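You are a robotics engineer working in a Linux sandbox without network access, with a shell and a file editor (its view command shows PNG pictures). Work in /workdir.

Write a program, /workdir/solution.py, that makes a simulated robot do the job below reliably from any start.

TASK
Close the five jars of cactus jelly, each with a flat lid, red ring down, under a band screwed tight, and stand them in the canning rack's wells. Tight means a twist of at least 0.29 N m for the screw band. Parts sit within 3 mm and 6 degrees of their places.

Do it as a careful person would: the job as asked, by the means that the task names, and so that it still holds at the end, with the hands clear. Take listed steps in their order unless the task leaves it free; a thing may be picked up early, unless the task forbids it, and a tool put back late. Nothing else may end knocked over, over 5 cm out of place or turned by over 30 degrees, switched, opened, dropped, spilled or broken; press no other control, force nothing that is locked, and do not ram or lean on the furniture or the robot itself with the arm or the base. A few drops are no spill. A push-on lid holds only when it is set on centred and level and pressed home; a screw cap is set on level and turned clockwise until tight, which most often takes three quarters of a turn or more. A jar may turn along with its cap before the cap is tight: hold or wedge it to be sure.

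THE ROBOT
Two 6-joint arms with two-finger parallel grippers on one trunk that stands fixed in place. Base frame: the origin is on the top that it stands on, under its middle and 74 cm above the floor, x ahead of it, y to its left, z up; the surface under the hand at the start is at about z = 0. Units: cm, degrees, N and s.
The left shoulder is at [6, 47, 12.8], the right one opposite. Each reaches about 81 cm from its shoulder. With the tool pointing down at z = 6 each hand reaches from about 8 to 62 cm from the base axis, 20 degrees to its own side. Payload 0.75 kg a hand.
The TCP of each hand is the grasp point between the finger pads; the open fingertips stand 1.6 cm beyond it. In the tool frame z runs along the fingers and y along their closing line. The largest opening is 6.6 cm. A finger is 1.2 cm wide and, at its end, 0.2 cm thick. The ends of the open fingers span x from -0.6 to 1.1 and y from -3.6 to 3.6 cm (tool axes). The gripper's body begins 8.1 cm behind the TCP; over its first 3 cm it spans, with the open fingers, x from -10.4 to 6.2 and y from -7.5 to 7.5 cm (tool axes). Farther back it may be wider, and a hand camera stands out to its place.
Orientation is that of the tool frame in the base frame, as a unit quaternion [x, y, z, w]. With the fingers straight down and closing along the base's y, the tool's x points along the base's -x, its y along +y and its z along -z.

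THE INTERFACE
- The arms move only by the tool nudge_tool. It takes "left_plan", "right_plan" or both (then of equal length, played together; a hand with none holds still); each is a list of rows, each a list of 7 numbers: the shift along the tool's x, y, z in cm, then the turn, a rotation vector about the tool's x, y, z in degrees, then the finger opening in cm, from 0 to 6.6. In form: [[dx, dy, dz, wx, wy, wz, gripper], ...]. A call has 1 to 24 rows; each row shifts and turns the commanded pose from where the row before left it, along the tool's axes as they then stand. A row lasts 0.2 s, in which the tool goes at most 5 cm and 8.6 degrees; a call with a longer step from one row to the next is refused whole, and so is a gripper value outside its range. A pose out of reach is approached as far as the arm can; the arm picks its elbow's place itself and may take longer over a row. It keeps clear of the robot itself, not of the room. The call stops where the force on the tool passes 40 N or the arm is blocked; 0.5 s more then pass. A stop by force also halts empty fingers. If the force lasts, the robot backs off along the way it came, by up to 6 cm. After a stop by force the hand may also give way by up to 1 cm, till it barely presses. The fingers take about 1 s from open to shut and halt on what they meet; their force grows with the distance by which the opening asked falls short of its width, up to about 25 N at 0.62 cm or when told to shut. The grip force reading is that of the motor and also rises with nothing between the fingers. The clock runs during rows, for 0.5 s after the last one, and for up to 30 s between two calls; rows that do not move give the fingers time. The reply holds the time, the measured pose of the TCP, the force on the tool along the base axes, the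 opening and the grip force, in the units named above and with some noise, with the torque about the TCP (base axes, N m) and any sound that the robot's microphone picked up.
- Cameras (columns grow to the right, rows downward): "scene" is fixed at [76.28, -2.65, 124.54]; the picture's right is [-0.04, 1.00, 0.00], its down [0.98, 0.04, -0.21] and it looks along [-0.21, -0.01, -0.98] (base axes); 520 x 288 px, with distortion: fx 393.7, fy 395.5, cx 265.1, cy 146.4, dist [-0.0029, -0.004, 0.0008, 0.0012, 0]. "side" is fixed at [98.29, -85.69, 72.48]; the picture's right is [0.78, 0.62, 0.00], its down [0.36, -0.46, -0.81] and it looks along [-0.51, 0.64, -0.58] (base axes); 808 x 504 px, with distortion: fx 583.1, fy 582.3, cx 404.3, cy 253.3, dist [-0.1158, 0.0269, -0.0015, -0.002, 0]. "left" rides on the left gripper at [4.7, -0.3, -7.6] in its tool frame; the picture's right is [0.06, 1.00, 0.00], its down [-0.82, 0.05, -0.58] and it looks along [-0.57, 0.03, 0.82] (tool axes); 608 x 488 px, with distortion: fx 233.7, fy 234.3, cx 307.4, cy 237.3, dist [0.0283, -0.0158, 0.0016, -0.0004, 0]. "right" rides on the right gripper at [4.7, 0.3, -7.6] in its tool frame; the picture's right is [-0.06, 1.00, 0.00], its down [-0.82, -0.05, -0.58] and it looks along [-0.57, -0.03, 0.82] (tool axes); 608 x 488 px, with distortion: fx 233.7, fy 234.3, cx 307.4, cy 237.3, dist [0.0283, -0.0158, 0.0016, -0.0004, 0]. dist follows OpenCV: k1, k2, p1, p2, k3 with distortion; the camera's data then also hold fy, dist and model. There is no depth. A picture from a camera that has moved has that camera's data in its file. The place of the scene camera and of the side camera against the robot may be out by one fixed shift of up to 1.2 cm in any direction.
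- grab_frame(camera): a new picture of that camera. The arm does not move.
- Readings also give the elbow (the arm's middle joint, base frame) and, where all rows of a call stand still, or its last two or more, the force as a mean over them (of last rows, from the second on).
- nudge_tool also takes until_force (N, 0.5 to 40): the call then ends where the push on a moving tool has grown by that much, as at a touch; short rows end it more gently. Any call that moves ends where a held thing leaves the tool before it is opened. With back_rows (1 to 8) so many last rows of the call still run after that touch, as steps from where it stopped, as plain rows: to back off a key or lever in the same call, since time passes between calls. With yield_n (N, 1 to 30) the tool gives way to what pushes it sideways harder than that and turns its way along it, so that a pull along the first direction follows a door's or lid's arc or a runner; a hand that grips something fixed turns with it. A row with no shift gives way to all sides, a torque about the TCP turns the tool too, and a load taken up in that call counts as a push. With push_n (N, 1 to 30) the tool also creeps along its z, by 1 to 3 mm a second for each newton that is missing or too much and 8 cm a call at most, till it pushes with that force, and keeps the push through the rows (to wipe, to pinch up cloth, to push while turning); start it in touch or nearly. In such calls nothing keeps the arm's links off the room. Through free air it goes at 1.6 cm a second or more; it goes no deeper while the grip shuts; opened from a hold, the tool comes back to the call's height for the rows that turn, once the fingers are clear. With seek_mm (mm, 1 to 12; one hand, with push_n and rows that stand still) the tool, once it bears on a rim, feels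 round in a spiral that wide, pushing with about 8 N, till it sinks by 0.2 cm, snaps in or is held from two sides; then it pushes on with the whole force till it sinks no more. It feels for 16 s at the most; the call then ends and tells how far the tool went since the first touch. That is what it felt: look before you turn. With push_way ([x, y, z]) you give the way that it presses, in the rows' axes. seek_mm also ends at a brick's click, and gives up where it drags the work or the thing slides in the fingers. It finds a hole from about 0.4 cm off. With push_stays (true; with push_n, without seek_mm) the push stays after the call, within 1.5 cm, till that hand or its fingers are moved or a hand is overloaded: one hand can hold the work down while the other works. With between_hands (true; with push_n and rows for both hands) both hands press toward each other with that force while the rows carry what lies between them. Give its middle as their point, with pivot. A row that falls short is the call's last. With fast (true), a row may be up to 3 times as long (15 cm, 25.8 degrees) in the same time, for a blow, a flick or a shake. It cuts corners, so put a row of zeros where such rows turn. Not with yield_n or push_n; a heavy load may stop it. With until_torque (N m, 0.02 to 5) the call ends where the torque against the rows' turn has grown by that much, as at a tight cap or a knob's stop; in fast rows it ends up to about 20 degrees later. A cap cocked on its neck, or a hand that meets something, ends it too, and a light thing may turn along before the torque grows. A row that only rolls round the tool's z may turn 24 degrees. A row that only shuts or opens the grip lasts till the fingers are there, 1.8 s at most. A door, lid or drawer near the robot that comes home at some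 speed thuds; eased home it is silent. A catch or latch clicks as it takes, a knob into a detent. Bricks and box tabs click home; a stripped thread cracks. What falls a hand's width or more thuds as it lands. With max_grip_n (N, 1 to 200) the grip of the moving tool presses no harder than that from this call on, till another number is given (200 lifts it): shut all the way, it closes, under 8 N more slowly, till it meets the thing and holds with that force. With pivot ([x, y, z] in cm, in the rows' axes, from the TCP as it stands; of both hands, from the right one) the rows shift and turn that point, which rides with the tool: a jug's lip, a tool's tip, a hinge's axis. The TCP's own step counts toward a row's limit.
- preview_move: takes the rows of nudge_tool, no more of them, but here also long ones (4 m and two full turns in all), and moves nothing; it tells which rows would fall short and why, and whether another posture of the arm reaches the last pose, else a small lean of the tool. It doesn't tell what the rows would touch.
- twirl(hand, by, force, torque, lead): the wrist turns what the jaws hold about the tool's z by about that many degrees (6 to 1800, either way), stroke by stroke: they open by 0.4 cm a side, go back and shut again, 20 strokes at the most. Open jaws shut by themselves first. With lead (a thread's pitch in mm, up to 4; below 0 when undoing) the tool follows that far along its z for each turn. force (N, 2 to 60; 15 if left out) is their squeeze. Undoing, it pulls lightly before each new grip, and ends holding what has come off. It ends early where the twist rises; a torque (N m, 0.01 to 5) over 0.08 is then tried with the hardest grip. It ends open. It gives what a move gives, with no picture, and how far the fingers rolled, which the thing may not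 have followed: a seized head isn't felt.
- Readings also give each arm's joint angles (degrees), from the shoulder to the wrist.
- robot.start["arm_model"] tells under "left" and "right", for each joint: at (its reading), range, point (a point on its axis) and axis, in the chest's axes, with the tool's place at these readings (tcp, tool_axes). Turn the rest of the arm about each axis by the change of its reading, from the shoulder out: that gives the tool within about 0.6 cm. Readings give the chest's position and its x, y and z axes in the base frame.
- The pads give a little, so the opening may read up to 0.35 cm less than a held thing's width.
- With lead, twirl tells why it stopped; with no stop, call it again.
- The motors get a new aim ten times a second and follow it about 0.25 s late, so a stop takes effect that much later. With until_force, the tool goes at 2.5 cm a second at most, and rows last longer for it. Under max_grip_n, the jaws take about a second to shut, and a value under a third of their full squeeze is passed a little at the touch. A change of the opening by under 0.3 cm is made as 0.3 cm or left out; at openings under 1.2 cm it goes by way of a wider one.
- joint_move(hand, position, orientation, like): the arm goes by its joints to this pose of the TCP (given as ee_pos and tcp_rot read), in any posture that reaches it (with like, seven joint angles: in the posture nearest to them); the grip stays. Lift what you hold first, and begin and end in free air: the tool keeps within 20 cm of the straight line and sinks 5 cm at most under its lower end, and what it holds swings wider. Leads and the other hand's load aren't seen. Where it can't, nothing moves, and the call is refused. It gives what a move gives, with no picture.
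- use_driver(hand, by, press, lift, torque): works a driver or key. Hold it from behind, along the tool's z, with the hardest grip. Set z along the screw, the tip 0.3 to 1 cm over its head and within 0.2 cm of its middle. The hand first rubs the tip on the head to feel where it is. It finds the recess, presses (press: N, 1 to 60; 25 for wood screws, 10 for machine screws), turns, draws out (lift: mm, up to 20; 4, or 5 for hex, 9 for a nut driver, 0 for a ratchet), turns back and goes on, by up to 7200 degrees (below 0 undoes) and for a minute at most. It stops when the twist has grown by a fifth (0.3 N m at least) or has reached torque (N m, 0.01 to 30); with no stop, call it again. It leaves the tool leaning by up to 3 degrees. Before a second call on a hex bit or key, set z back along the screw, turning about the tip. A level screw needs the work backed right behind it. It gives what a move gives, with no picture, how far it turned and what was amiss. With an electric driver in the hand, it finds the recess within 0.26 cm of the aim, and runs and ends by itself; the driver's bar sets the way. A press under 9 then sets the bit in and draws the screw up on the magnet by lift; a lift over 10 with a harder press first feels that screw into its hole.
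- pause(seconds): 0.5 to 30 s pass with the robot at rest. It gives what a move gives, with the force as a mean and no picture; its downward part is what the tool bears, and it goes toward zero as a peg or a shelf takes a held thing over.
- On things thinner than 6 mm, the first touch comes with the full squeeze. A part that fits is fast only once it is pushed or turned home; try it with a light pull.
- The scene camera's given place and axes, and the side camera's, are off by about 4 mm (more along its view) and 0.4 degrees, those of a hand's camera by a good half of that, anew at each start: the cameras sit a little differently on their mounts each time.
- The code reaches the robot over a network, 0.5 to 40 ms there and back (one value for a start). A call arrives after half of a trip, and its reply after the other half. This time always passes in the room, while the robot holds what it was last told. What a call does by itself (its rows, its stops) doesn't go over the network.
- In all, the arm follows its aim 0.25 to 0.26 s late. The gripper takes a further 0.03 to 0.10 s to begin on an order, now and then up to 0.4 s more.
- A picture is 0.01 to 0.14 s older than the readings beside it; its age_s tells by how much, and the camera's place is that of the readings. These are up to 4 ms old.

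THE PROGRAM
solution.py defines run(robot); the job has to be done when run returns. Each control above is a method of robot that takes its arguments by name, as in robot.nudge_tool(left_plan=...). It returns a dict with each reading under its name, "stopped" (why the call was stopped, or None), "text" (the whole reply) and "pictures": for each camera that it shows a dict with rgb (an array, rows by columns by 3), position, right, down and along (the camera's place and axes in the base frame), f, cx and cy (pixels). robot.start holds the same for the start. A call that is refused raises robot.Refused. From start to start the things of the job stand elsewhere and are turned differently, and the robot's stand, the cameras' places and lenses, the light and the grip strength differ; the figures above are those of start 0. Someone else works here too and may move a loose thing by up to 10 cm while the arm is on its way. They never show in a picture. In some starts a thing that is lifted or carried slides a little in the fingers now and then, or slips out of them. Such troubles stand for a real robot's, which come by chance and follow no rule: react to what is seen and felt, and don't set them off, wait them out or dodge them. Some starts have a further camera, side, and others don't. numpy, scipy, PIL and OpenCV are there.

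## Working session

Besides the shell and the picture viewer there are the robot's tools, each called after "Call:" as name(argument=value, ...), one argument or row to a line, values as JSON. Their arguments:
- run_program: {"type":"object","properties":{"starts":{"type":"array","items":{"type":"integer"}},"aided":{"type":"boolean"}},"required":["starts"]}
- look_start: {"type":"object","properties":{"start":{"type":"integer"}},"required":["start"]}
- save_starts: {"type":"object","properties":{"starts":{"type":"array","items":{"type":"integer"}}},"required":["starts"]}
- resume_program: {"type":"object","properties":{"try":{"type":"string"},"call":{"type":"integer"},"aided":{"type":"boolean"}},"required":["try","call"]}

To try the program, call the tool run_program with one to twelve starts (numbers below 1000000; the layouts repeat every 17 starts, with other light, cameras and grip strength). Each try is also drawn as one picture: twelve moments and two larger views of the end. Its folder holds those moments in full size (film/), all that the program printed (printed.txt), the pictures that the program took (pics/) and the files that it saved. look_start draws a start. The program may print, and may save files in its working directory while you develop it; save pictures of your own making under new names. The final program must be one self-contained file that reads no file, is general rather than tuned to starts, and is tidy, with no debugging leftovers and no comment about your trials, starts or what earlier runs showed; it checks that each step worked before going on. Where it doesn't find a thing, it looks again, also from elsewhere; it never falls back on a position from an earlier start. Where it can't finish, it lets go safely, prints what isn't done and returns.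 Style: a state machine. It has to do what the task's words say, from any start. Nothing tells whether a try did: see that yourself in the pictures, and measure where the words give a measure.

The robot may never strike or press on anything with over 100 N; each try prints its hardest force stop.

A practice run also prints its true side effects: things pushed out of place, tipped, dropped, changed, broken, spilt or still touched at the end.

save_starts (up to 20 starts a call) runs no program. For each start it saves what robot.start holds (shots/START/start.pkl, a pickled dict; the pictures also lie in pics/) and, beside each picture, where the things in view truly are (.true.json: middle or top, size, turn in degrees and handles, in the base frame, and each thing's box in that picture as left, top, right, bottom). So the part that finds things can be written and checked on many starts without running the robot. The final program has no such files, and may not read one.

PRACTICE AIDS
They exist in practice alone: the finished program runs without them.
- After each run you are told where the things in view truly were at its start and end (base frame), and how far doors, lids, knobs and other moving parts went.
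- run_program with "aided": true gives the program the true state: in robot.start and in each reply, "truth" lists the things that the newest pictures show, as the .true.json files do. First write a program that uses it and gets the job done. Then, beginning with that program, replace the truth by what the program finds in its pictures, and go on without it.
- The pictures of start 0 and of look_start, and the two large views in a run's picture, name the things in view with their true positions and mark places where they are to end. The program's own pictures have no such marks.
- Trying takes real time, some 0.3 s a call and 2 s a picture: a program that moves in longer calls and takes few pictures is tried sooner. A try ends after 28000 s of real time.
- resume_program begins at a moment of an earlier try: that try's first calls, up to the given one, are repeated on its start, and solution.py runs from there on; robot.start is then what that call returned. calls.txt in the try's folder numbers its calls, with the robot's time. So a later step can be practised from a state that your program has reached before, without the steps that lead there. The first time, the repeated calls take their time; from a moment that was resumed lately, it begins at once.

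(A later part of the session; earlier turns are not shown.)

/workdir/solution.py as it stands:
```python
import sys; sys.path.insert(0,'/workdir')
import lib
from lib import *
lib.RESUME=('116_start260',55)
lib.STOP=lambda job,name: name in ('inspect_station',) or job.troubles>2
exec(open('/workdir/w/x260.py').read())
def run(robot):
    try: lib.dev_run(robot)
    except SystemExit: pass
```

```bash
cd /workdir && cut -c1-170 runs/125_start260/log.txt | grep -v " push \|look " | head -64
```

```text
55 == find_work t 389 real 0
57 found lying jar [62.77  1.41  0.23] lean 179.6 q 0.51 1.00 | true [62.9, 1.1, 4.8] d [-0.16  0.29  0.23] tilt 180
57 == next_step t 393 real 7
57 == stand_up t 393 real 7
59 lying lying jar [62.76  1.44  0.22] lean 179.6 q 0.51 1.00 | true [62.9, 1.1, 4.8] d [-0.16  0.32  0.22] tilt 180
59 == push_clear t 399 real 11
63 pushed left [ 0.26 -0.13  1.88] [ 3.1 -1.7  2.9]
64 pushed left [-0.25 -0.52  1.21] [ 6.2 -7.4 -0.1]
66 pushed left [-0.3   0.12  0.41] [ 7.5 -6.9 -1.4]
67 pushed left [-0.17  0.24  0.49] [11.5 -7.9 -2.1]
67 == check_mat t 434 real 49
69 refit mat [0.   0.25 0.  ] -0.375 0.9398376 0.94277215
69 refit board [-0.15  0.15  0.  ] -0.25 0.70529556 0.70046556
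69 == find_work t 439 real 52
75 found lying jar [62.73  1.41  0.09] lean 178.0 q 0.46 0.95 | true [62.8, 1.1, 4.8] d [0.06 0.21 0.09] tilt 180
75 == next_step t 454 real 72
75 == stand_up t 454 real 72
78 lying lying jar [62.67  1.43  0.24] lean 179.8 q 0.53 1.00 | true [62.8, 1.1, 4.8] d [-0.14  0.32  0.24] tilt 180
78 == push_clear t 462 real 77
83 pushed left [ 0.03 -0.01  0.29] [ 2.6 -1.3  3.2]
84 pushed left [-0.69 -0.9   0.62] [ 5.2 -8.1 -1.4]
86 pushed left [-0.    0.    0.28] [ 13.3 -11.1  -1.3]
87 pushed left [-0.09  0.15  0.26] [ 9.5 -7.6 -0.9]
87 == check_mat t 500 real 118
89 refit mat [0. 0. 0.] 0.0 0.94140047 0.94277215
89 refit board [0. 0. 0.] 0.0 0.692117 0.70046556
89 == find_work t 504 real 121
95 found lying jar [62.6  1.5  0. ] lean 177.5 q 0.48 0.94 | true [62.7, 1.3, 4.8] d [ 0.06  0.07 -0.  ] tilt 180
95 == next_step t 520 real 138
95 == stand_up t 520 real 138
98 lying lying jar [62.55  1.56  0.13] lean 178.8 q 0.48 1.00 | true [62.7, 1.3, 4.8] d [-0.1   0.18  0.13] tilt 180
98 == push_clear t 527 real 143
104 pushed left [-0.14 -0.09  0.18] [ 2.  -2.3  3.1]
105 pushed left [-0.63 -0.73  0.23] [ 10.9 -12.5  -1.6]
107 pushed left [-0.47 -0.6   0.9 ] [ 6.5 -9.1  0. ]
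108 pushed left [0.09 0.31 0.19] [11.6 -8.2 -1.3]
108 == check_mat t 568 real 184
110 refit mat [0.   0.25 0.  ] -0.375 0.93990076 0.94277215
110 refit board [-0.15  0.15  0.  ] -0.625 0.7002275 0.70046556
110 == find_work t 572 real 189
142   ! tight route right -4.37
144   ! tight route right -4.42
144   ! tight route right -1.15
148   ! tight route right -1.24
154 Trouble: the jar in work is not found
154 == regroup t 667 real 265
155 == next_step t 669 real 265
155 == find_work t 669 real 265
170   ! tight route left -0.12
174   ! tight route left -0.09
191   ! tight route right -4.43
193   ! tight route right -4.43
193   ! tight route right -1.15
197   ! tight route right -1.32
203 Trouble: the jar in work is not found
203 == regroup t 769 real 343
204 == next_step t 770 real 344
204 == find_work t 770 real 344
219   ! tight route left -0.24
223   ! tight route left -0.39
242   ! tight route right -2.09
246 Trouble: the jar in work is not found
246 == regroup t 855 real 414
```

View /workdir/runs/125_start260/film.png

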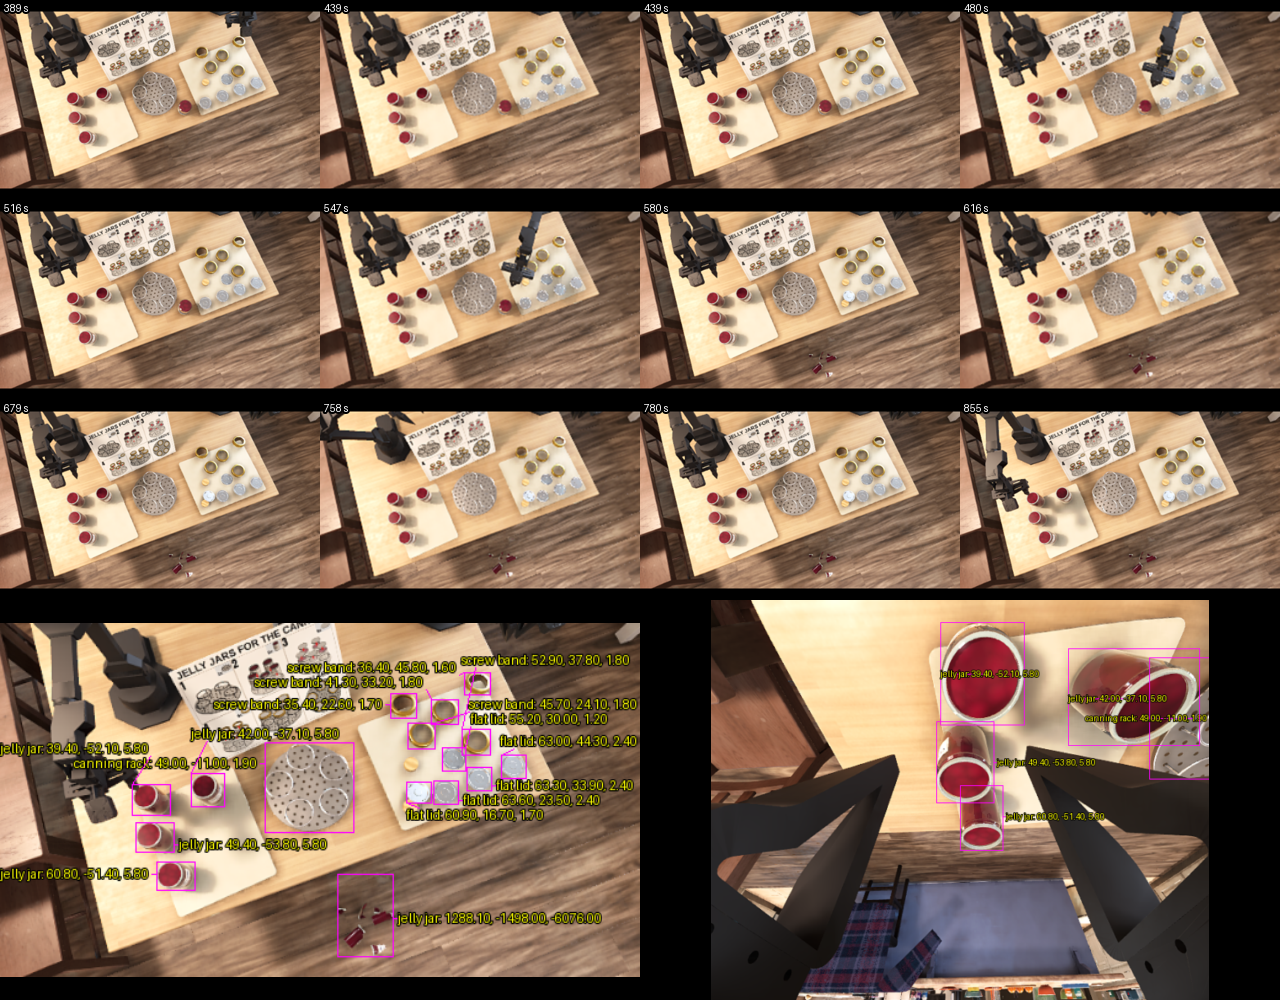

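```bash
cd /workdir; ls; ls old; wc -l src/*.py; diff -r old/src_114 src | head -500
```

```text
__pycache__
an1.py
an2.py
an3.py
an4.py
an5.py
an6.py
build.py
ctl.py
dev.py
devbuild.py
dv.sh
e1.py
e10.py
e11.py
e12.py
e2.py
e20.py
e200.py
e201.py
e202.py
e21.py
e22.py
e3.py
e4.py
e5.py
e6.py
e7.py
e8.py
e9.py
ed.py
exp.py
kin.py
ld.py
lib.py
log.txt
mont.py
multi.py
off.py
old
p.py
p1.py
p2.py
p3.py
p4.py
p5.py
p6.py
p7.py
p8.py
p9.py
pics
plot.py
runs
seg.sh
shots
solution.py
src
start0
t1.py
t10.py
t100.py
t101.py
t102.py
t103.py
t104.py
t105.py
t106.py
t107.py
t11.py
t12.py
t13.py
t14.py
t15.py
t16.py
t17.py
t18.py
t19.py
t2.py
t20.py
t21.py
t22.py
t3.py
t30.py
t31.py
t32.py
t33.py
t34.py
t35.py
t36.py
t37.py
t38.py
t39.py
t4.py
t40.py
t41.py
t42.py
t43.py
t44.py
t45.py
t5.py
t50.py
t51.py
t52.py
t53.py
t54.py
t55.py
t56.py
t57.py
t58.py
t59.py
t6.py
t60.py
t61.py
t62.py
t63.py
t64.py
t65.py
t66.py
t67.py
t68.py
t69.py
t7.py
t70.py
t71.py
t72.py
t73.py
t74.py
t75.py
t76.py
t77.py
t78.py
t79.py
t8.py
t80.py
t81.py
t82.py
t83.py
t84.py
t85.py
t86.py
t87.py
t88.py
t89.py
t9.py
t90.py
t91.py
t92.py
t93.py
vis.py
w
x1.py
x2.py
c_arm_057.py
exp.py
f_job_057.py
src_062
src_071
src_074
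src_080
src_082
src_086
src_091
src_093
src_095
src_109
src_114
src_pre088
src_v0
    96 src/a_base.py
   427 src/b_vision.py
   489 src/c_arm.py
   122 src/d_find.py
   188 src/e_room.py
  1368 src/f_job.py
    72 src/z_dev.py
  2762 total
diff -r old/src_114/d_find.py src/d_find.py
69a70,83
> def inverted_jar_at(shot, kind, patch, floor):
>     """The jar that stands on its mouth, if that suits a patch of jelly better than one that stands on its foot."""
>     def fit(normal):
>         half = BULK[kind][1] / 2
>         tops = [at_height(on_plane(shot, patch, height), floor(patch) + half) + half * normal for height in (3.4, 5.5, 7.5)]
>         return max((locate_lying(shot, Part(kind, top, normal), 0.0, 2.5) for top in tops), key=lambda jar: jar.quality * jar.shown)
> 
>     jar, upright = fit(-UP), fit(UP)
>     stands = jar.lean > 172 and abs(jar.centre[2] - floor(jar.centre)) < 0.8 and jar.shown > 0.7
>     rivals = (mouth_shows(shot, rival) for rival in (upright, Part(kind, jar.foot, -jar.normal)))
>     if stands and jar.quality > upright.quality + 0.04 and mouth_shows(shot, jar) > max(0.57, *rivals) + 0.15:
>         return jar
> 
> 
71c85
<     """The jars that lie flat, or propped up on something. floor gives the height under a point."""
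---
>     """The jars that lie flat, are propped up on something or stand upside down. floor gives the height under a point."""
79a94,95
>             if (inverted := inverted_jar_at(shot, kind, patch, floor)) and inverted.quality > jar.quality + 0.08:
>                 jar = inverted
diff -r old/src_114/e_room.py src/e_room.py
151a152,156
>     def overhang(self, part):
>         """How far a part reaches beyond the mat and the board, where the top may end."""
>         brink = max(self.mat.origin[0] + MAT_SIZE[0] / 2, self.board.origin[0] + BOARD_SIZE[0] / 2)
>         return max(part.middle[0] + BULK[part.kind][0] - brink, 0.0)
> 
diff -r old/src_114/f_job.py src/f_job.py
15a16
> INVERTED = 165.0  # the lean beyond which a jar stands on its mouth
58,61c59,66
<     """The fingers come down before the mouth of a fallen jar, as low as they can, slide onto the neck and raise it round the foot."""
<     banks = (0, 3, -3, 7, -7, 13, -13, 19, -19) + (jar.lean < 50) * (*range(30, 360, 30),)
<     for bank, pitch in itertools.product(banks, (8, 0, 16)):
<         own, slant = turn(jar.normal, bank) @ swing(UP, jar.normal), max(jar.lean + pitch, RAISED_SLANT)
---
>     """The fingers come down before the mouth of a fallen jar, as low as they can, slide onto the neck and raise it round the foot.
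> 
>     A jar that is propped up can also be reached from the side, or along its axis."""
>     ways = list(itertools.product((0, 3, -3, 7, -7, 13, -13, 19, -19), (8, 0, 16)))
>     if jar.lean < 78:
>         ways += itertools.product(sorted(range(-165, 181, 15), key=abs), (0, -13, -26, 12))
>     for bank, slant in dict.fromkeys((bank, max(jar.lean + pitch, RAISED_SLANT)) for bank, pitch in ways):
>         own = turn(jar.normal, bank) @ swing(UP, jar.normal)
62a68,69
>         if abs(bank) > 20 and jar.centre[2] + ((PALM - WAIST) @ r[2]).min() < WELL_HEIGHT:
>             continue
103a111,117
>     def course(self):
>         """The point of the jar's axis that the push aims at, and the fingertips' stops: how far past the touch, and how far up."""
>         start = self.jar.middle + self.along * self.jar.normal + (0.5 if self.along or self.step else 1.2) * UP
>         end, rise = self.length + 0.8 + self.step, self.step and self.step + 1.6
>         stops = (-1.6, 4.5), (-1.6, 0.0), (self.free + 0.3, 0.0), (end, rise), (end - 2.0, 4.5 + rise)
>         return start if self.across else at_height(start, WELL_HEIGHT + 1.0), stops
> 
106,112c120,122
<         jar, extent = self.jar, 0.1 + ((self.jar.middle - self.jar.outline()) @ self.way).max()
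<         start = jar.middle + self.along * jar.normal + (0.5 if self.along or self.step else 1.2) * UP
<         start, end = start if self.across else at_height(start, WELL_HEIGHT + 1.0), self.length + 0.8 + self.step
<         rise = self.step and self.step + 1.6
<         stops = ((-1.6, 4.5), (-1.6, 0.0), (self.free + 0.3, 0.0), (end, rise), (end - 2.0, 4.5 + rise))
<         for off, pitch in itertools.product((0, 45, -45, 90, -90), (8, 25, 40)):
<             grip = Grip(PAD, start - jar.centre, attitude(yaw + off, pitch))
---
>         (start, stops), extent = self.course(), 0.1 + ((self.jar.middle - self.jar.outline()) @ self.way).max()
>         for off, pitch in (*itertools.product((0, 45, -45, 90, -90), (8, 25, 40)), (0, 55), (0, 68)):
>             grip = Grip(PAD, start - self.jar.centre, attitude(yaw + off, pitch))
116a127,138
> class Tipping(Push):
>     """A jar that stands on its mouth is laid on its side. The fingertips follow its upper end round the edge of the mouth."""
> 
>     def outcome(self, floor):
>         radius, height = BULK[self.jar.kind]
>         mouth = self.jar.centre + radius * self.way
>         return Part(self.jar.kind, at_height(mouth, floor(mouth + height / 2 * self.way) + radius), -self.way)
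> 
>     def course(self):
>         return self.jar.foot - 1.5 * UP, ((-1.6, 4.5), (-1.6, 0.0), (0.3, 0.0), (4.2, 1.8), (7.6, 2.2))
> 
> 
118a141,143
>     if jar.lean > INVERTED:
>         yield from (Tipping(jar, heading(yaw)) for yaw in range(0, 360, 15))
>         return
676c701
<         return [by_neck] * (jar.kind == "lying jar") + [by_body] * (jar.lean > 80)
---
>         return [by_neck] * (jar.kind == "lying jar") + [by_body] * (jar.lean > 80) if jar.lean < INVERTED else []
679c704
<         """What a push is worth: the room round the jar afterwards and in the grips on it, unless it has lain there before."""
---
>         """What a push is worth: the room round the jar afterwards and in the grips on it, unless that is a poor place for it."""
687c712,713
<         return min(around, 0.3) + 0.05 * min(around, 5.0) + 0.6 * min(max(in_grips), 1.5) - 2 * sunk - repeats
---
>         stretch = max(min(apart(jar.middle, arm.shoulder) for arm in self.arms) - 60, 0)
>         return min(around, 0.3) + 0.05 * min(around, 5.0) + 0.6 * min(max(in_grips), 1.5) - 2 * sunk - repeats - 0.08 * stretch
690,691c716,717
<         """A fallen jar that leaves the fingers no room is pushed to where there is more."""
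<         options = []
---
>         """A fallen jar that leaves the fingers no room is pushed to where there is more, but never toward the brink."""
>         options = [(False, 0.0, None, None, None)]
692a719,720
>             if self.room.overhang(push.outcome(self.room.floor)) > self.room.overhang(jar):
>                 continue
917c945
<             """A lid that lies askew on the jar is best taken along the way that it has strayed."""
---
>             """A lid that lies askew is best taken along the way that it has strayed on the jar, or that it slopes on the mat."""
918a947
>             yaw = arm.facing(lid.centre)
920,922c949,953
<                 strayed = wrap(2 * (bearing(self.work.centre - lid.centre) - arm.facing(lid.centre))) / 2
<                 yield from itertools.islice(lid_grips(arm.facing(lid.centre) + strayed, normal, 0.8), 4)
<             yield from lid_grips(arm.facing(lid.centre) + self.change, normal, 0.36 if self.under(lid) or height < 0.85 else height)
---
>                 yield from itertools.islice(lid_grips(yaw + wrap(2 * (bearing(self.work.centre - lid.centre) - yaw)) / 2, normal, 0.8), 4)
>             elif lid.lean > 9:
>                 yaw += np.clip(wrap(2 * (bearing(normal) - yaw)) / 2, -55, 55)
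>                 height = max(height - np.sin(lid.lean * RADIAN) - 0.25, 0.85)
>             yield from lid_grips(yaw + self.change, normal, 0.36 if self.under(lid) or height < 0.85 else height)
926,928c957,962
<         arm.travel(HEEL, lid.centre + 3.2 * UP, grip.r)
<         lid = self.recheck(lid)
<         grip = self.best_grip(arm, [lid], grips, self.under(lid))[1]
---
>         for _ in range(2):
>             arm.travel(HEEL, lid.centre + 3.2 * UP, grip.r)
>             lid = self.recheck(lid)
>             grip = self.best_grip(arm, [lid], grips, self.under(lid))[1]
>             if size(to_vector(grip.r @ arm.aim[1].T)) < 30:
>                 break
929a964
>         beyond_it[2] = max(beyond_it[2], 0.0)
diff -r old/src_114/z_dev.py src/z_dev.py
42a43,52
> COLD = None  # DEV
> def cold_run(robot):  # DEV
>     class First: start = pickle.load(open("/workdir/shots/%d/start.pkl" % COLD[0], "rb"))  # DEV
>     job = Job(First)  # DEV
>     job.link.robot, LINK[0] = robot, job.link  # DEV
>     job.link.call("pause", seconds=0.5)  # DEV
>     for arm in job.arms: arm.restart()  # DEV
>     job.link.call("grab_frame", camera="scene")  # DEV
>     job.work = Work(np.array(nearest_true(job.link, "jelly jar", COLD[1])["centre"]) + 4.8 * UP); job.room.parts.append(job.work); job.work.lost = COLD[2]  # DEV
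>     job.run(job.survey)  # DEV
43a54
>     if COLD: return cold_run(robot)  # DEV
```

```bash
cd /workdir; cp w/clean_114.py solution.py; cp -r src old/src_125; sed -n 1,330p src/f_job.py
```

```text
# ---------------------------------------------------------------- the job

JAR_HEIGHT, CLOSED_HEIGHT = BULK["jar"][1], BULK["closed jar"][1]
LID_RISE = 0.19  # a seated lid's top above the rim
BAND_RISE = 1.3  # a band's top above the rim, when it is well round the lid and not yet on the thread
JAR_WEIGHT, LID_SQUEEZE, SWIVEL_SQUEEZE = 4.0, 9.0, 7.0  # N
KINDS = ("jar", "lid", "band")  # in the order in which they are put together
TIGHT, MOST_STROKES = 0.29, 12  # N m, and tries to reach it
MOST_TROUBLES, MOST_SETBACKS = 40, 8  # in all, and without any progress between them
# How far from its top a jar is gripped: standing open, standing closed, lying by the neck, lying by the body.
NECK_GRIP, BAND_GRIP, MOUTH_GRIP, BODY_GRIP = 0.75, 1.7, 1.7, 5.4
ROLL_BY, CLIMB_BY, SHOVE_BY, MOST_PUSHES = 2.5, 5.6, 5.5, 16  # a fallen jar that has no room round it
DRAW_BY = 3.6  # a rack that is out of reach
INVERTED = 165.0  # the lean beyond which a jar stands on its mouth
RAISED_SLANT = 42.0  # between the fingers and a jar that they have raised by its neck
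ROOT_PITCHES, YAWS = (32.0, 44.0, 54.0, 62.0, 70.0, 75.0), (0, 10, -10, 20, -20, 30, -30)
# Views for calibration: ahead, aside, distance, pitch, roll and yaw.
VIEWS = [(-6, -6, 28, 0, 0, 0), (-4, 6, 26, 0, 60, 0), (0, 0, 24, 5, 130, 0), (0, -3, 24, 10, 60, 0), (8, 0, 26, 30, 0, 0),
         (0, -3, 24, 15, -60, 0), (-2, 2, 24, 5, -130, 0), (-3, -2, 22, 22, -55, 35), (-2, -3, 22, 28, 0, -30)]
# Where missing parts are looked for, from the middle of the mat or the board: ahead, and outward.
SEARCH = [(-3, 0), (-22, 14), (-24, -3), (-6, 20), (10, 20), (8, -9), (8, 9), (-12, -9), (0, -22), (-12, -24)]


class Grip:
    """Where a point of the tool goes, counted from the top of a part, and how the tool is turned.

    Its stops are the places that it passes there: how far ahead, and how far up."""

    def __init__(self, point, offset, r, stops=((0.0, 0.0), (0.0, 3.0)), up=UP):
        self.point, self.offset, self.r = point, offset, r
        self.ahead = unit(cross(r[:, 1], up))
        self.stops = [offset + ahead * self.ahead + rise * up for ahead, rise in stops]


def lid_grips(yaw, normal, height):
    """A lid is wider than the fingertips open, so they come down beyond its middle and draw back round it."""
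    for off, pitch in itertools.product((0, 20, -20, 40, -40), (40, 32, 46, 22)):
        tilt = swing(UP, normal)
        r = tilt @ attitude(yaw + off, pitch)
        depth = np.clip(height - 3.3 * abs(r[2, 1]) + 0.05, 0.3, 1.25)
        beyond_middle = max((depth - 0.1) * np.tan((pitch + 11.3) * RADIAN) + 0.15, 0.8 + 0.55 * (depth - 0.3))
        yield Grip(HEEL, tilt @ (beyond_middle * heading(yaw + off) - depth * UP), r, ((0.0, 0.0), (1.7, 0.0), (1.7, 3.0)))


def band_grips(yaw, normal):
    """A band is pinched by its wall."""
    for off, pitch, side in itertools.product((0, 25, -25, 50, -50), (15, 3, 27), (1, -1)):
        r = swing(UP, normal) @ attitude(yaw + off, pitch)
        yield Grip(PAD, -side * 3.25 * r[:, 1] - (0.55 - 0.5 * np.sin(pitch * RADIAN)) * normal, r)


def neck_grips(yaw, pitch):
    return [Grip(WAIST, -NECK_GRIP * UP, attitude(yaw + off, pitch), ((0.0, 0.0), (0.0, 3.2))) for off in YAWS]


def mouth_grips(jar):
    """The fingers come down before the mouth of a fallen jar, as low as they can, slide onto the neck and raise it round the foot.

    A jar that is propped up can also be reached from the side, or along its axis."""
    ways = list(itertools.product((0, 3, -3, 7, -7, 13, -13, 19, -19), (8, 0, 16)))
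    if jar.lean < 78:
        ways += itertools.product(sorted(range(-165, 181, 15), key=abs), (0, -13, -26, 12))
    for bank, slant in dict.fromkeys((bank, max(jar.lean + pitch, RAISED_SLANT)) for bank, pitch in ways):
        own = turn(jar.normal, bank) @ swing(UP, jar.normal)
        r, side = own @ attitude(bearing(jar.normal), slant), -own @ heading(bearing(jar.normal))
        if abs(bank) > 20 and jar.centre[2] + ((PALM - WAIST) @ r[2]).min() < WELL_HEIGHT:
            continue
        before, low = 2.1 + max(jar.normal @ r @ (WAIST - PAD), 0.0), min(3.3 * abs(r[2, 1]) - 0.7, 0.0) * (slant > 60)
        stops = ((before, 4.2), (before, 1.9), (before, low), (0.0, low), (0.0, 0.0))
        grip = Grip(WAIST, -np.interp(slant, (60, 85), (NECK_GRIP, MOUTH_GRIP)) * jar.normal, r, stops, side if jar.normal[2] else UP)
        edge = (0.6 - JAR_HEIGHT) * jar.normal - 3.39 * side
        arc = [edge + turn(r[:, 1], (RAISED_SLANT - slant) * k / 3) @ (grip.offset - edge) for k in (1, 2, 3)]
        grip.stops += [*arc, arc[-1] + 3.5 * UP]
        yield grip


def body_grips(floor, jar):
    """The fingers come down behind the foot of a lying jar and slide along its body, as low as the floor lets them.

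    Their leading edges lean over the jar, and so roll it into the middle."""
    for behind, bank, pitch in itertools.product((1.1, 0.2), (0, 4, -4, 8, -8, 13, -13), (-8, -2, 5)):
        r, up = (turn(jar.normal, bank) @ v for v in (attitude(bearing(jar.normal), pitch), UP))
        tips = (box((TIP_FRONT - 0.3, TIP_BACK + 0.3), (-3.8, 3.8), (TIP_Z, TIP_Z), 8) - BLADE) @ r.T
        start = BODY_GRIP - BULK[jar.kind][1] - behind - (tips @ jar.normal).max()
        lows = [max(floor(tip) + 0.3 - tip[2] for tip in jar.centre + (along - BODY_GRIP) * jar.normal + tips) / up[2]
                for along in np.linspace(start, 0, 6)]
        slide = [(share * start, max(lows)) for share in (1.0, 0.55, 0.0)]
        if max(lows) < 0.75 and lows[-1] < 0.45:
            yield Grip(BLADE, -BODY_GRIP * jar.normal, r, ((start, 7.0), (start, lows[0]), *slide, (0.0, lows[-1])), up)


class Push:
    """A fallen jar is rolled from the side, turned by a push near one end, or shoved along its axis.

    It climbs a step, after a free run, only if the fingertips rise along with its surface."""

    def __init__(self, jar, way, along=0.0, step=0.0, free=0.0):
        self.jar, self.way, self.along, self.step, self.free = jar, way, along, step, free
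        self.across = abs(way @ jar.normal) < 0.1
        self.length = free + CLIMB_BY if step else ROLL_BY if self.across else SHOVE_BY

    def outcome(self, floor):
        """Where the jar is likely to lie afterwards, if nothing stops it. floor gives the height under a point."""
        jar, (radius, height) = self.jar, BULK[self.jar.kind]
        middle = jar.middle + (0.5 if self.along else 1.0) * self.length * self.way
        axis = unit(heading(bearing(jar.normal)) + 0.09 * self.along * self.way)
        return Part(jar.kind, at_height(middle, min(floor(middle) + radius, jar.middle[2] + self.step)) + height / 2 * axis, axis)

    def course(self):
        """The point of the jar's axis that the push aims at, and the fingertips' stops: how far past the touch, and how far up."""
        start = self.jar.middle + self.along * self.jar.normal + (0.5 if self.along or self.step else 1.2) * UP
        end, rise = self.length + 0.8 + self.step, self.step and self.step + 1.6
        stops = (-1.6, 4.5), (-1.6, 0.0), (self.free + 0.3, 0.0), (end, rise), (end - 2.0, 4.5 + rise)
        return start if self.across else at_height(start, WELL_HEIGHT + 1.0), stops

    def grips(self, yaw):
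        """The shut fingertips come down beside the jar, push, and go up again."""
        (start, stops), extent = self.course(), 0.1 + ((self.jar.middle - self.jar.outline()) @ self.way).max()
        for off, pitch in (*itertools.product((0, 45, -45, 90, -90), (8, 25, 40)), (0, 55), (0, 68)):
            grip = Grip(PAD, start - self.jar.centre, attitude(yaw + off, pitch))
            grip.stops = [grip.offset + (ahead - extent) * self.way + up * UP for ahead, up in stops]
            yield grip


class Tipping(Push):
    """A jar that stands on its mouth is laid on its side. The fingertips follow its upper end round the edge of the mouth."""

    def outcome(self, floor):
        radius, height = BULK[self.jar.kind]
        mouth = self.jar.centre + radius * self.way
        return Part(self.jar.kind, at_height(mouth, floor(mouth + height / 2 * self.way) + radius), -self.way)

    def course(self):
        return self.jar.foot - 1.5 * UP, ((-1.6, 4.5), (-1.6, 0.0), (0.3, 0.0), (4.2, 1.8), (7.6, 2.2))


def pushes_on(floor, jar):
    """The ways to push a fallen jar, which is never by an open mouth."""
    if jar.lean > INVERTED:
        yield from (Tipping(jar, heading(yaw)) for yaw in range(0, 360, 15))
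        return
    axis = heading(bearing(jar.normal))
    for side in (cross(UP, axis), cross(axis, UP)):
        yield from (Push(jar, side, along) for along in (0.0, 3.7, -3.7))
        steps = {free: floor(jar.middle + (free + 2.4) * side) - floor(jar.middle) for free in np.arange(0.0, 6.1, 0.5)}
        yield from [Push(jar, side, step=step, free=free) for free, step in steps.items() if step > 0][:1]
    yield from [Push(jar, axis)] + [Push(jar, -axis)] * (jar.kind != "lying jar")


def root_grips(yaw, pitch, up=UP, stops=((0.0, 0.0), (0.0, 4.6))):
    """A closed jar is wider than the fingertips open, so they come down beyond it and their roots take its band."""
    return [Grip(ROOT, -BAND_GRIP * up, swing(UP, up) @ attitude(yaw + off, pitch), stops, up) for off in YAWS]


def ring_hooks(way, yaw):
    """The shut fingertips dip into a ring of the rack and draw it this way."""
    for pitch, off in itertools.product((20, 32, 44), (0, 30, -30)):
        grip = Grip(PAD - 1.4 * UP, 0 * UP, attitude(yaw + off, pitch))
        grip.stops = [ahead * way + up * UP for ahead, up in ((1, 5), (1, 0), (DRAW_BY + 3.8, 0), (DRAW_BY + 2, 0), (DRAW_BY + 2, 5))]
        yield grip


def crowding(gap):
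    """The cost of having no more room than this."""
    return np.exp(-1.5 * np.maximum(gap, -5.0))


def cost(moves):
    return sum(move[0] for move in moves)


def twist_of(readings):
    """The twist that a band has taken, by the greatest of these readings."""
    return sum(sorted(readings)[-4:]) / 4


def levelled(r, held):
    """The tool's axes, turned so that what it holds is level."""
    return swing(r @ held.normal, UP) @ r


def seen_well(part, quality=0.4):
    return part.quality > quality and part.shown > 0.3


class Work(Part):
    """The jar that is being closed: the kind of part that is uppermost on it, and how far its band has been turned."""
    lost = False  # DEV

    def __init__(self, centre):
        super().__init__("jar", centre)
        self.top, self.strokes, self.twists = "jar", 0, []
        self.tight = self.lost = self.wedged = False

    @property
    def closed(self):
        return Part("closed jar", self.centre + (CLOSED_HEIGHT - JAR_HEIGHT) * self.normal, self.normal)


class Job:
    """The states of the job. Each does one step, checks it, and gives the state that comes next."""

    def __init__(self, robot):
        self.link, self.room = Link(robot), Room()
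        self.arms = self.left, self.right = [Arm(self.link, hand, self.room) for hand in ("left", "right")]
        self.room.fit(Shot(robot.start["pictures"]["scene"]), [arm.shoulder for arm in self.arms])
        self.busy = self.left  # the arm that worked last
        self.station = None  # the spot of the mat where the jars are closed
        self.work = None
        self.stowed = {}  # the closed jars, by their wells
        self.tried = []  # the ways to the rack that have been begun with the jar in work
        self.pushed_from = []  # how a fallen jar lay before each push
        self.feel = Feel()
        self.troubles = self.setbacks = self.slack_bands = 0

    def run(self, state):
        while state:
            checkpoint(self, state)  # DEV
            try:
                state = state()
            except (Trouble, ArithmeticError, ValueError, cv2.error) as trouble:
                if not isinstance(trouble, Trouble): import traceback; print(traceback.format_exc())  # DEV
                state = self.recover(trouble)

    @property
    def change(self):
        """A step that has failed is tried again from another side."""
        return (0, 0, 12, -12, 22, -22)[self.setbacks % 6]

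    # ------------------------------------------------------------ looking

    def make_way_for(self, arm):
        """One arm works at a time; the other waits on its own side."""
        (self.left if arm is self.right else self.right).park()
        self.busy = arm
        return arm

    def scene(self):
        return Shot(self.link.call("grab_frame", camera="scene")["pictures"]["scene"])

    def open_scene(self):
        """The scene with both arms out of the way."""
        for arm in (self.busy, *self.arms):
            arm.park()
        shot = self.scene()
        shot.origin, shot.axes = self.room.scene_pose
        return shot

    def domain(self, arm):
        """The fixture that an arm takes its parts from, and their kinds."""
        return (self.room.mat, ("lid", "band")) if arm is self.left else (self.room.board, ("jar",))

    def loose(self, kind):
        return [part for part in self.room.of_kind(kind) if part is not self.work]

    def missing(self, kind):
        """How many parts of a kind must be lying loose without being known."""
        used = self.work is not None and KINDS.index(kind) <= KINDS.index(self.work.top)
        held = kind != "jar" and self.left.held is not None and self.left.held.kind == kind
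        lying = len(self.loose("lying jar")) if kind == "jar" else 0
        return WELLS - len(self.stowed) - used - held - lying - len(self.loose(kind))

    def notice(self, shot, kinds):
        """Takes note of the loose parts that a picture shows near by. One too many is one that has been moved."""
        self.room.hide_card(shot)
        taken = [jar for jar in (self.work, *self.stowed.values()) if jar]
        found = [part for part in parts_in(shot, kinds, USUAL_TOP[kinds[0]] - 0.5) if part.shown > 0.55
                 and size(part.centre - shot.origin) < 40 and all(apart(part.centre, jar.centre) > 6 for jar in taken)
                 and (part.kind != "jar" or abs(part.foot[2] - self.room.support(part.centre)) < 1.8)]
        new = [part for part in found if all(apart(part.centre, known.centre) > 3.5 for known in self.loose(part.kind))]
        for part in found:
            self.room.learn(part)
        for part in new:
            tell(self, "new", part)  # DEV
            unseen = [known for known in self.loose(part.kind) if known not in found and apart(known.centre, part.centre) < 12]
            if unseen and self.missing(part.kind) < 0:
                self.room.forget(min(unseen, key=lambda known: apart(known.centre, part.centre)))
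        if "jar" in kinds and self.missing("jar") > 0:
            for jar in self.lying_in(shot, "lying jar", taken):
                tell(self, "new", jar)  # DEV
                self.room.learn(jar)

    def lose(self, jar):
        """A jar that has to be found again becomes the jar in work."""
        self.room.forget(jar)
        self.work = self.work or Work(jar.middle)
        self.place_work(jar.middle, lost=True)

    def lying_in(self, shot, kind, taken):
        shot = shot.copy()
        for jar in (*taken, *self.loose("jar")):
            shot.hide_ahead(jar.outline(), 3)
        return lying_jars_in(shot, kind, self.room.floor)

    def search(self, arm):
        """Looks over an arm's side of the top, from place after place, till all its parts are known."""
        fixture, kinds = self.domain(arm)
        for ahead, outward in SEARCH:
            if max(map(self.missing, kinds)) > 0:
                place = fixture.world([ahead, outward * np.sign(arm.shoulder[1]), USUAL_TOP[kinds[0]] - 1])
                if shot := self.make_way_for(arm).try_view(place, 22, 10 if ahead > -20 else -4, yaw=self.change):
                    self.notice(shot, kinds)

    def calibrate(self, arm):
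        """Learns the errors of an arm's readings, and where its parts are. Gives the rack's turn."""
        room, (fixture, kinds) = self.room, self.domain(arm)
        axes = turn(UP, arm.facing(fixture.origin))
        middle = at_height(arm.shoulder, USUAL_TOP[kinds[0]]) + min(apart(arm.shoulder, fixture.origin), 45) * axes[:, 0]
        shots = [arm.view(middle + axes @ [ahead, aside, 0], *pose, study_fingers=True) for ahead, aside, *pose in VIEWS]
        for shot in shots:
            room.hide_card(shot)
        adjust(arm, shots, kinds)
        rack = room.rack
        for distance, pitch in ((24, 25), (20, 46)):
            shot = arm.view(at_height(rack.origin, WELL_HEIGHT), distance, pitch)
            rack = find_rack(shot, rack, 4.0)
            for k, well in wells_in(shot, rack).items():
                arm.note(shot, ("well", k), wells_of(rack)[k] - rack.origin + room.rack.origin, well)
        places = arm.model.calibrate()
        wells = {key[1]: at for key, at in places.items() if key[0] == "well"}
        if len(wells) < 3:
            raise Trouble("the rack's wells are not seen")
        log("calibrated", arm.hand, len(arm.model.sightings), arm.model.error, arm.model.fitness, len(wells), rack.yaw)  # DEV
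        arm.park()
        for key, at in places.items():
            if key[0] in kinds:
                room.learn(Part(key[0], at))
        return rack_through(wells, np.ones(len(wells)), rack).yaw
```

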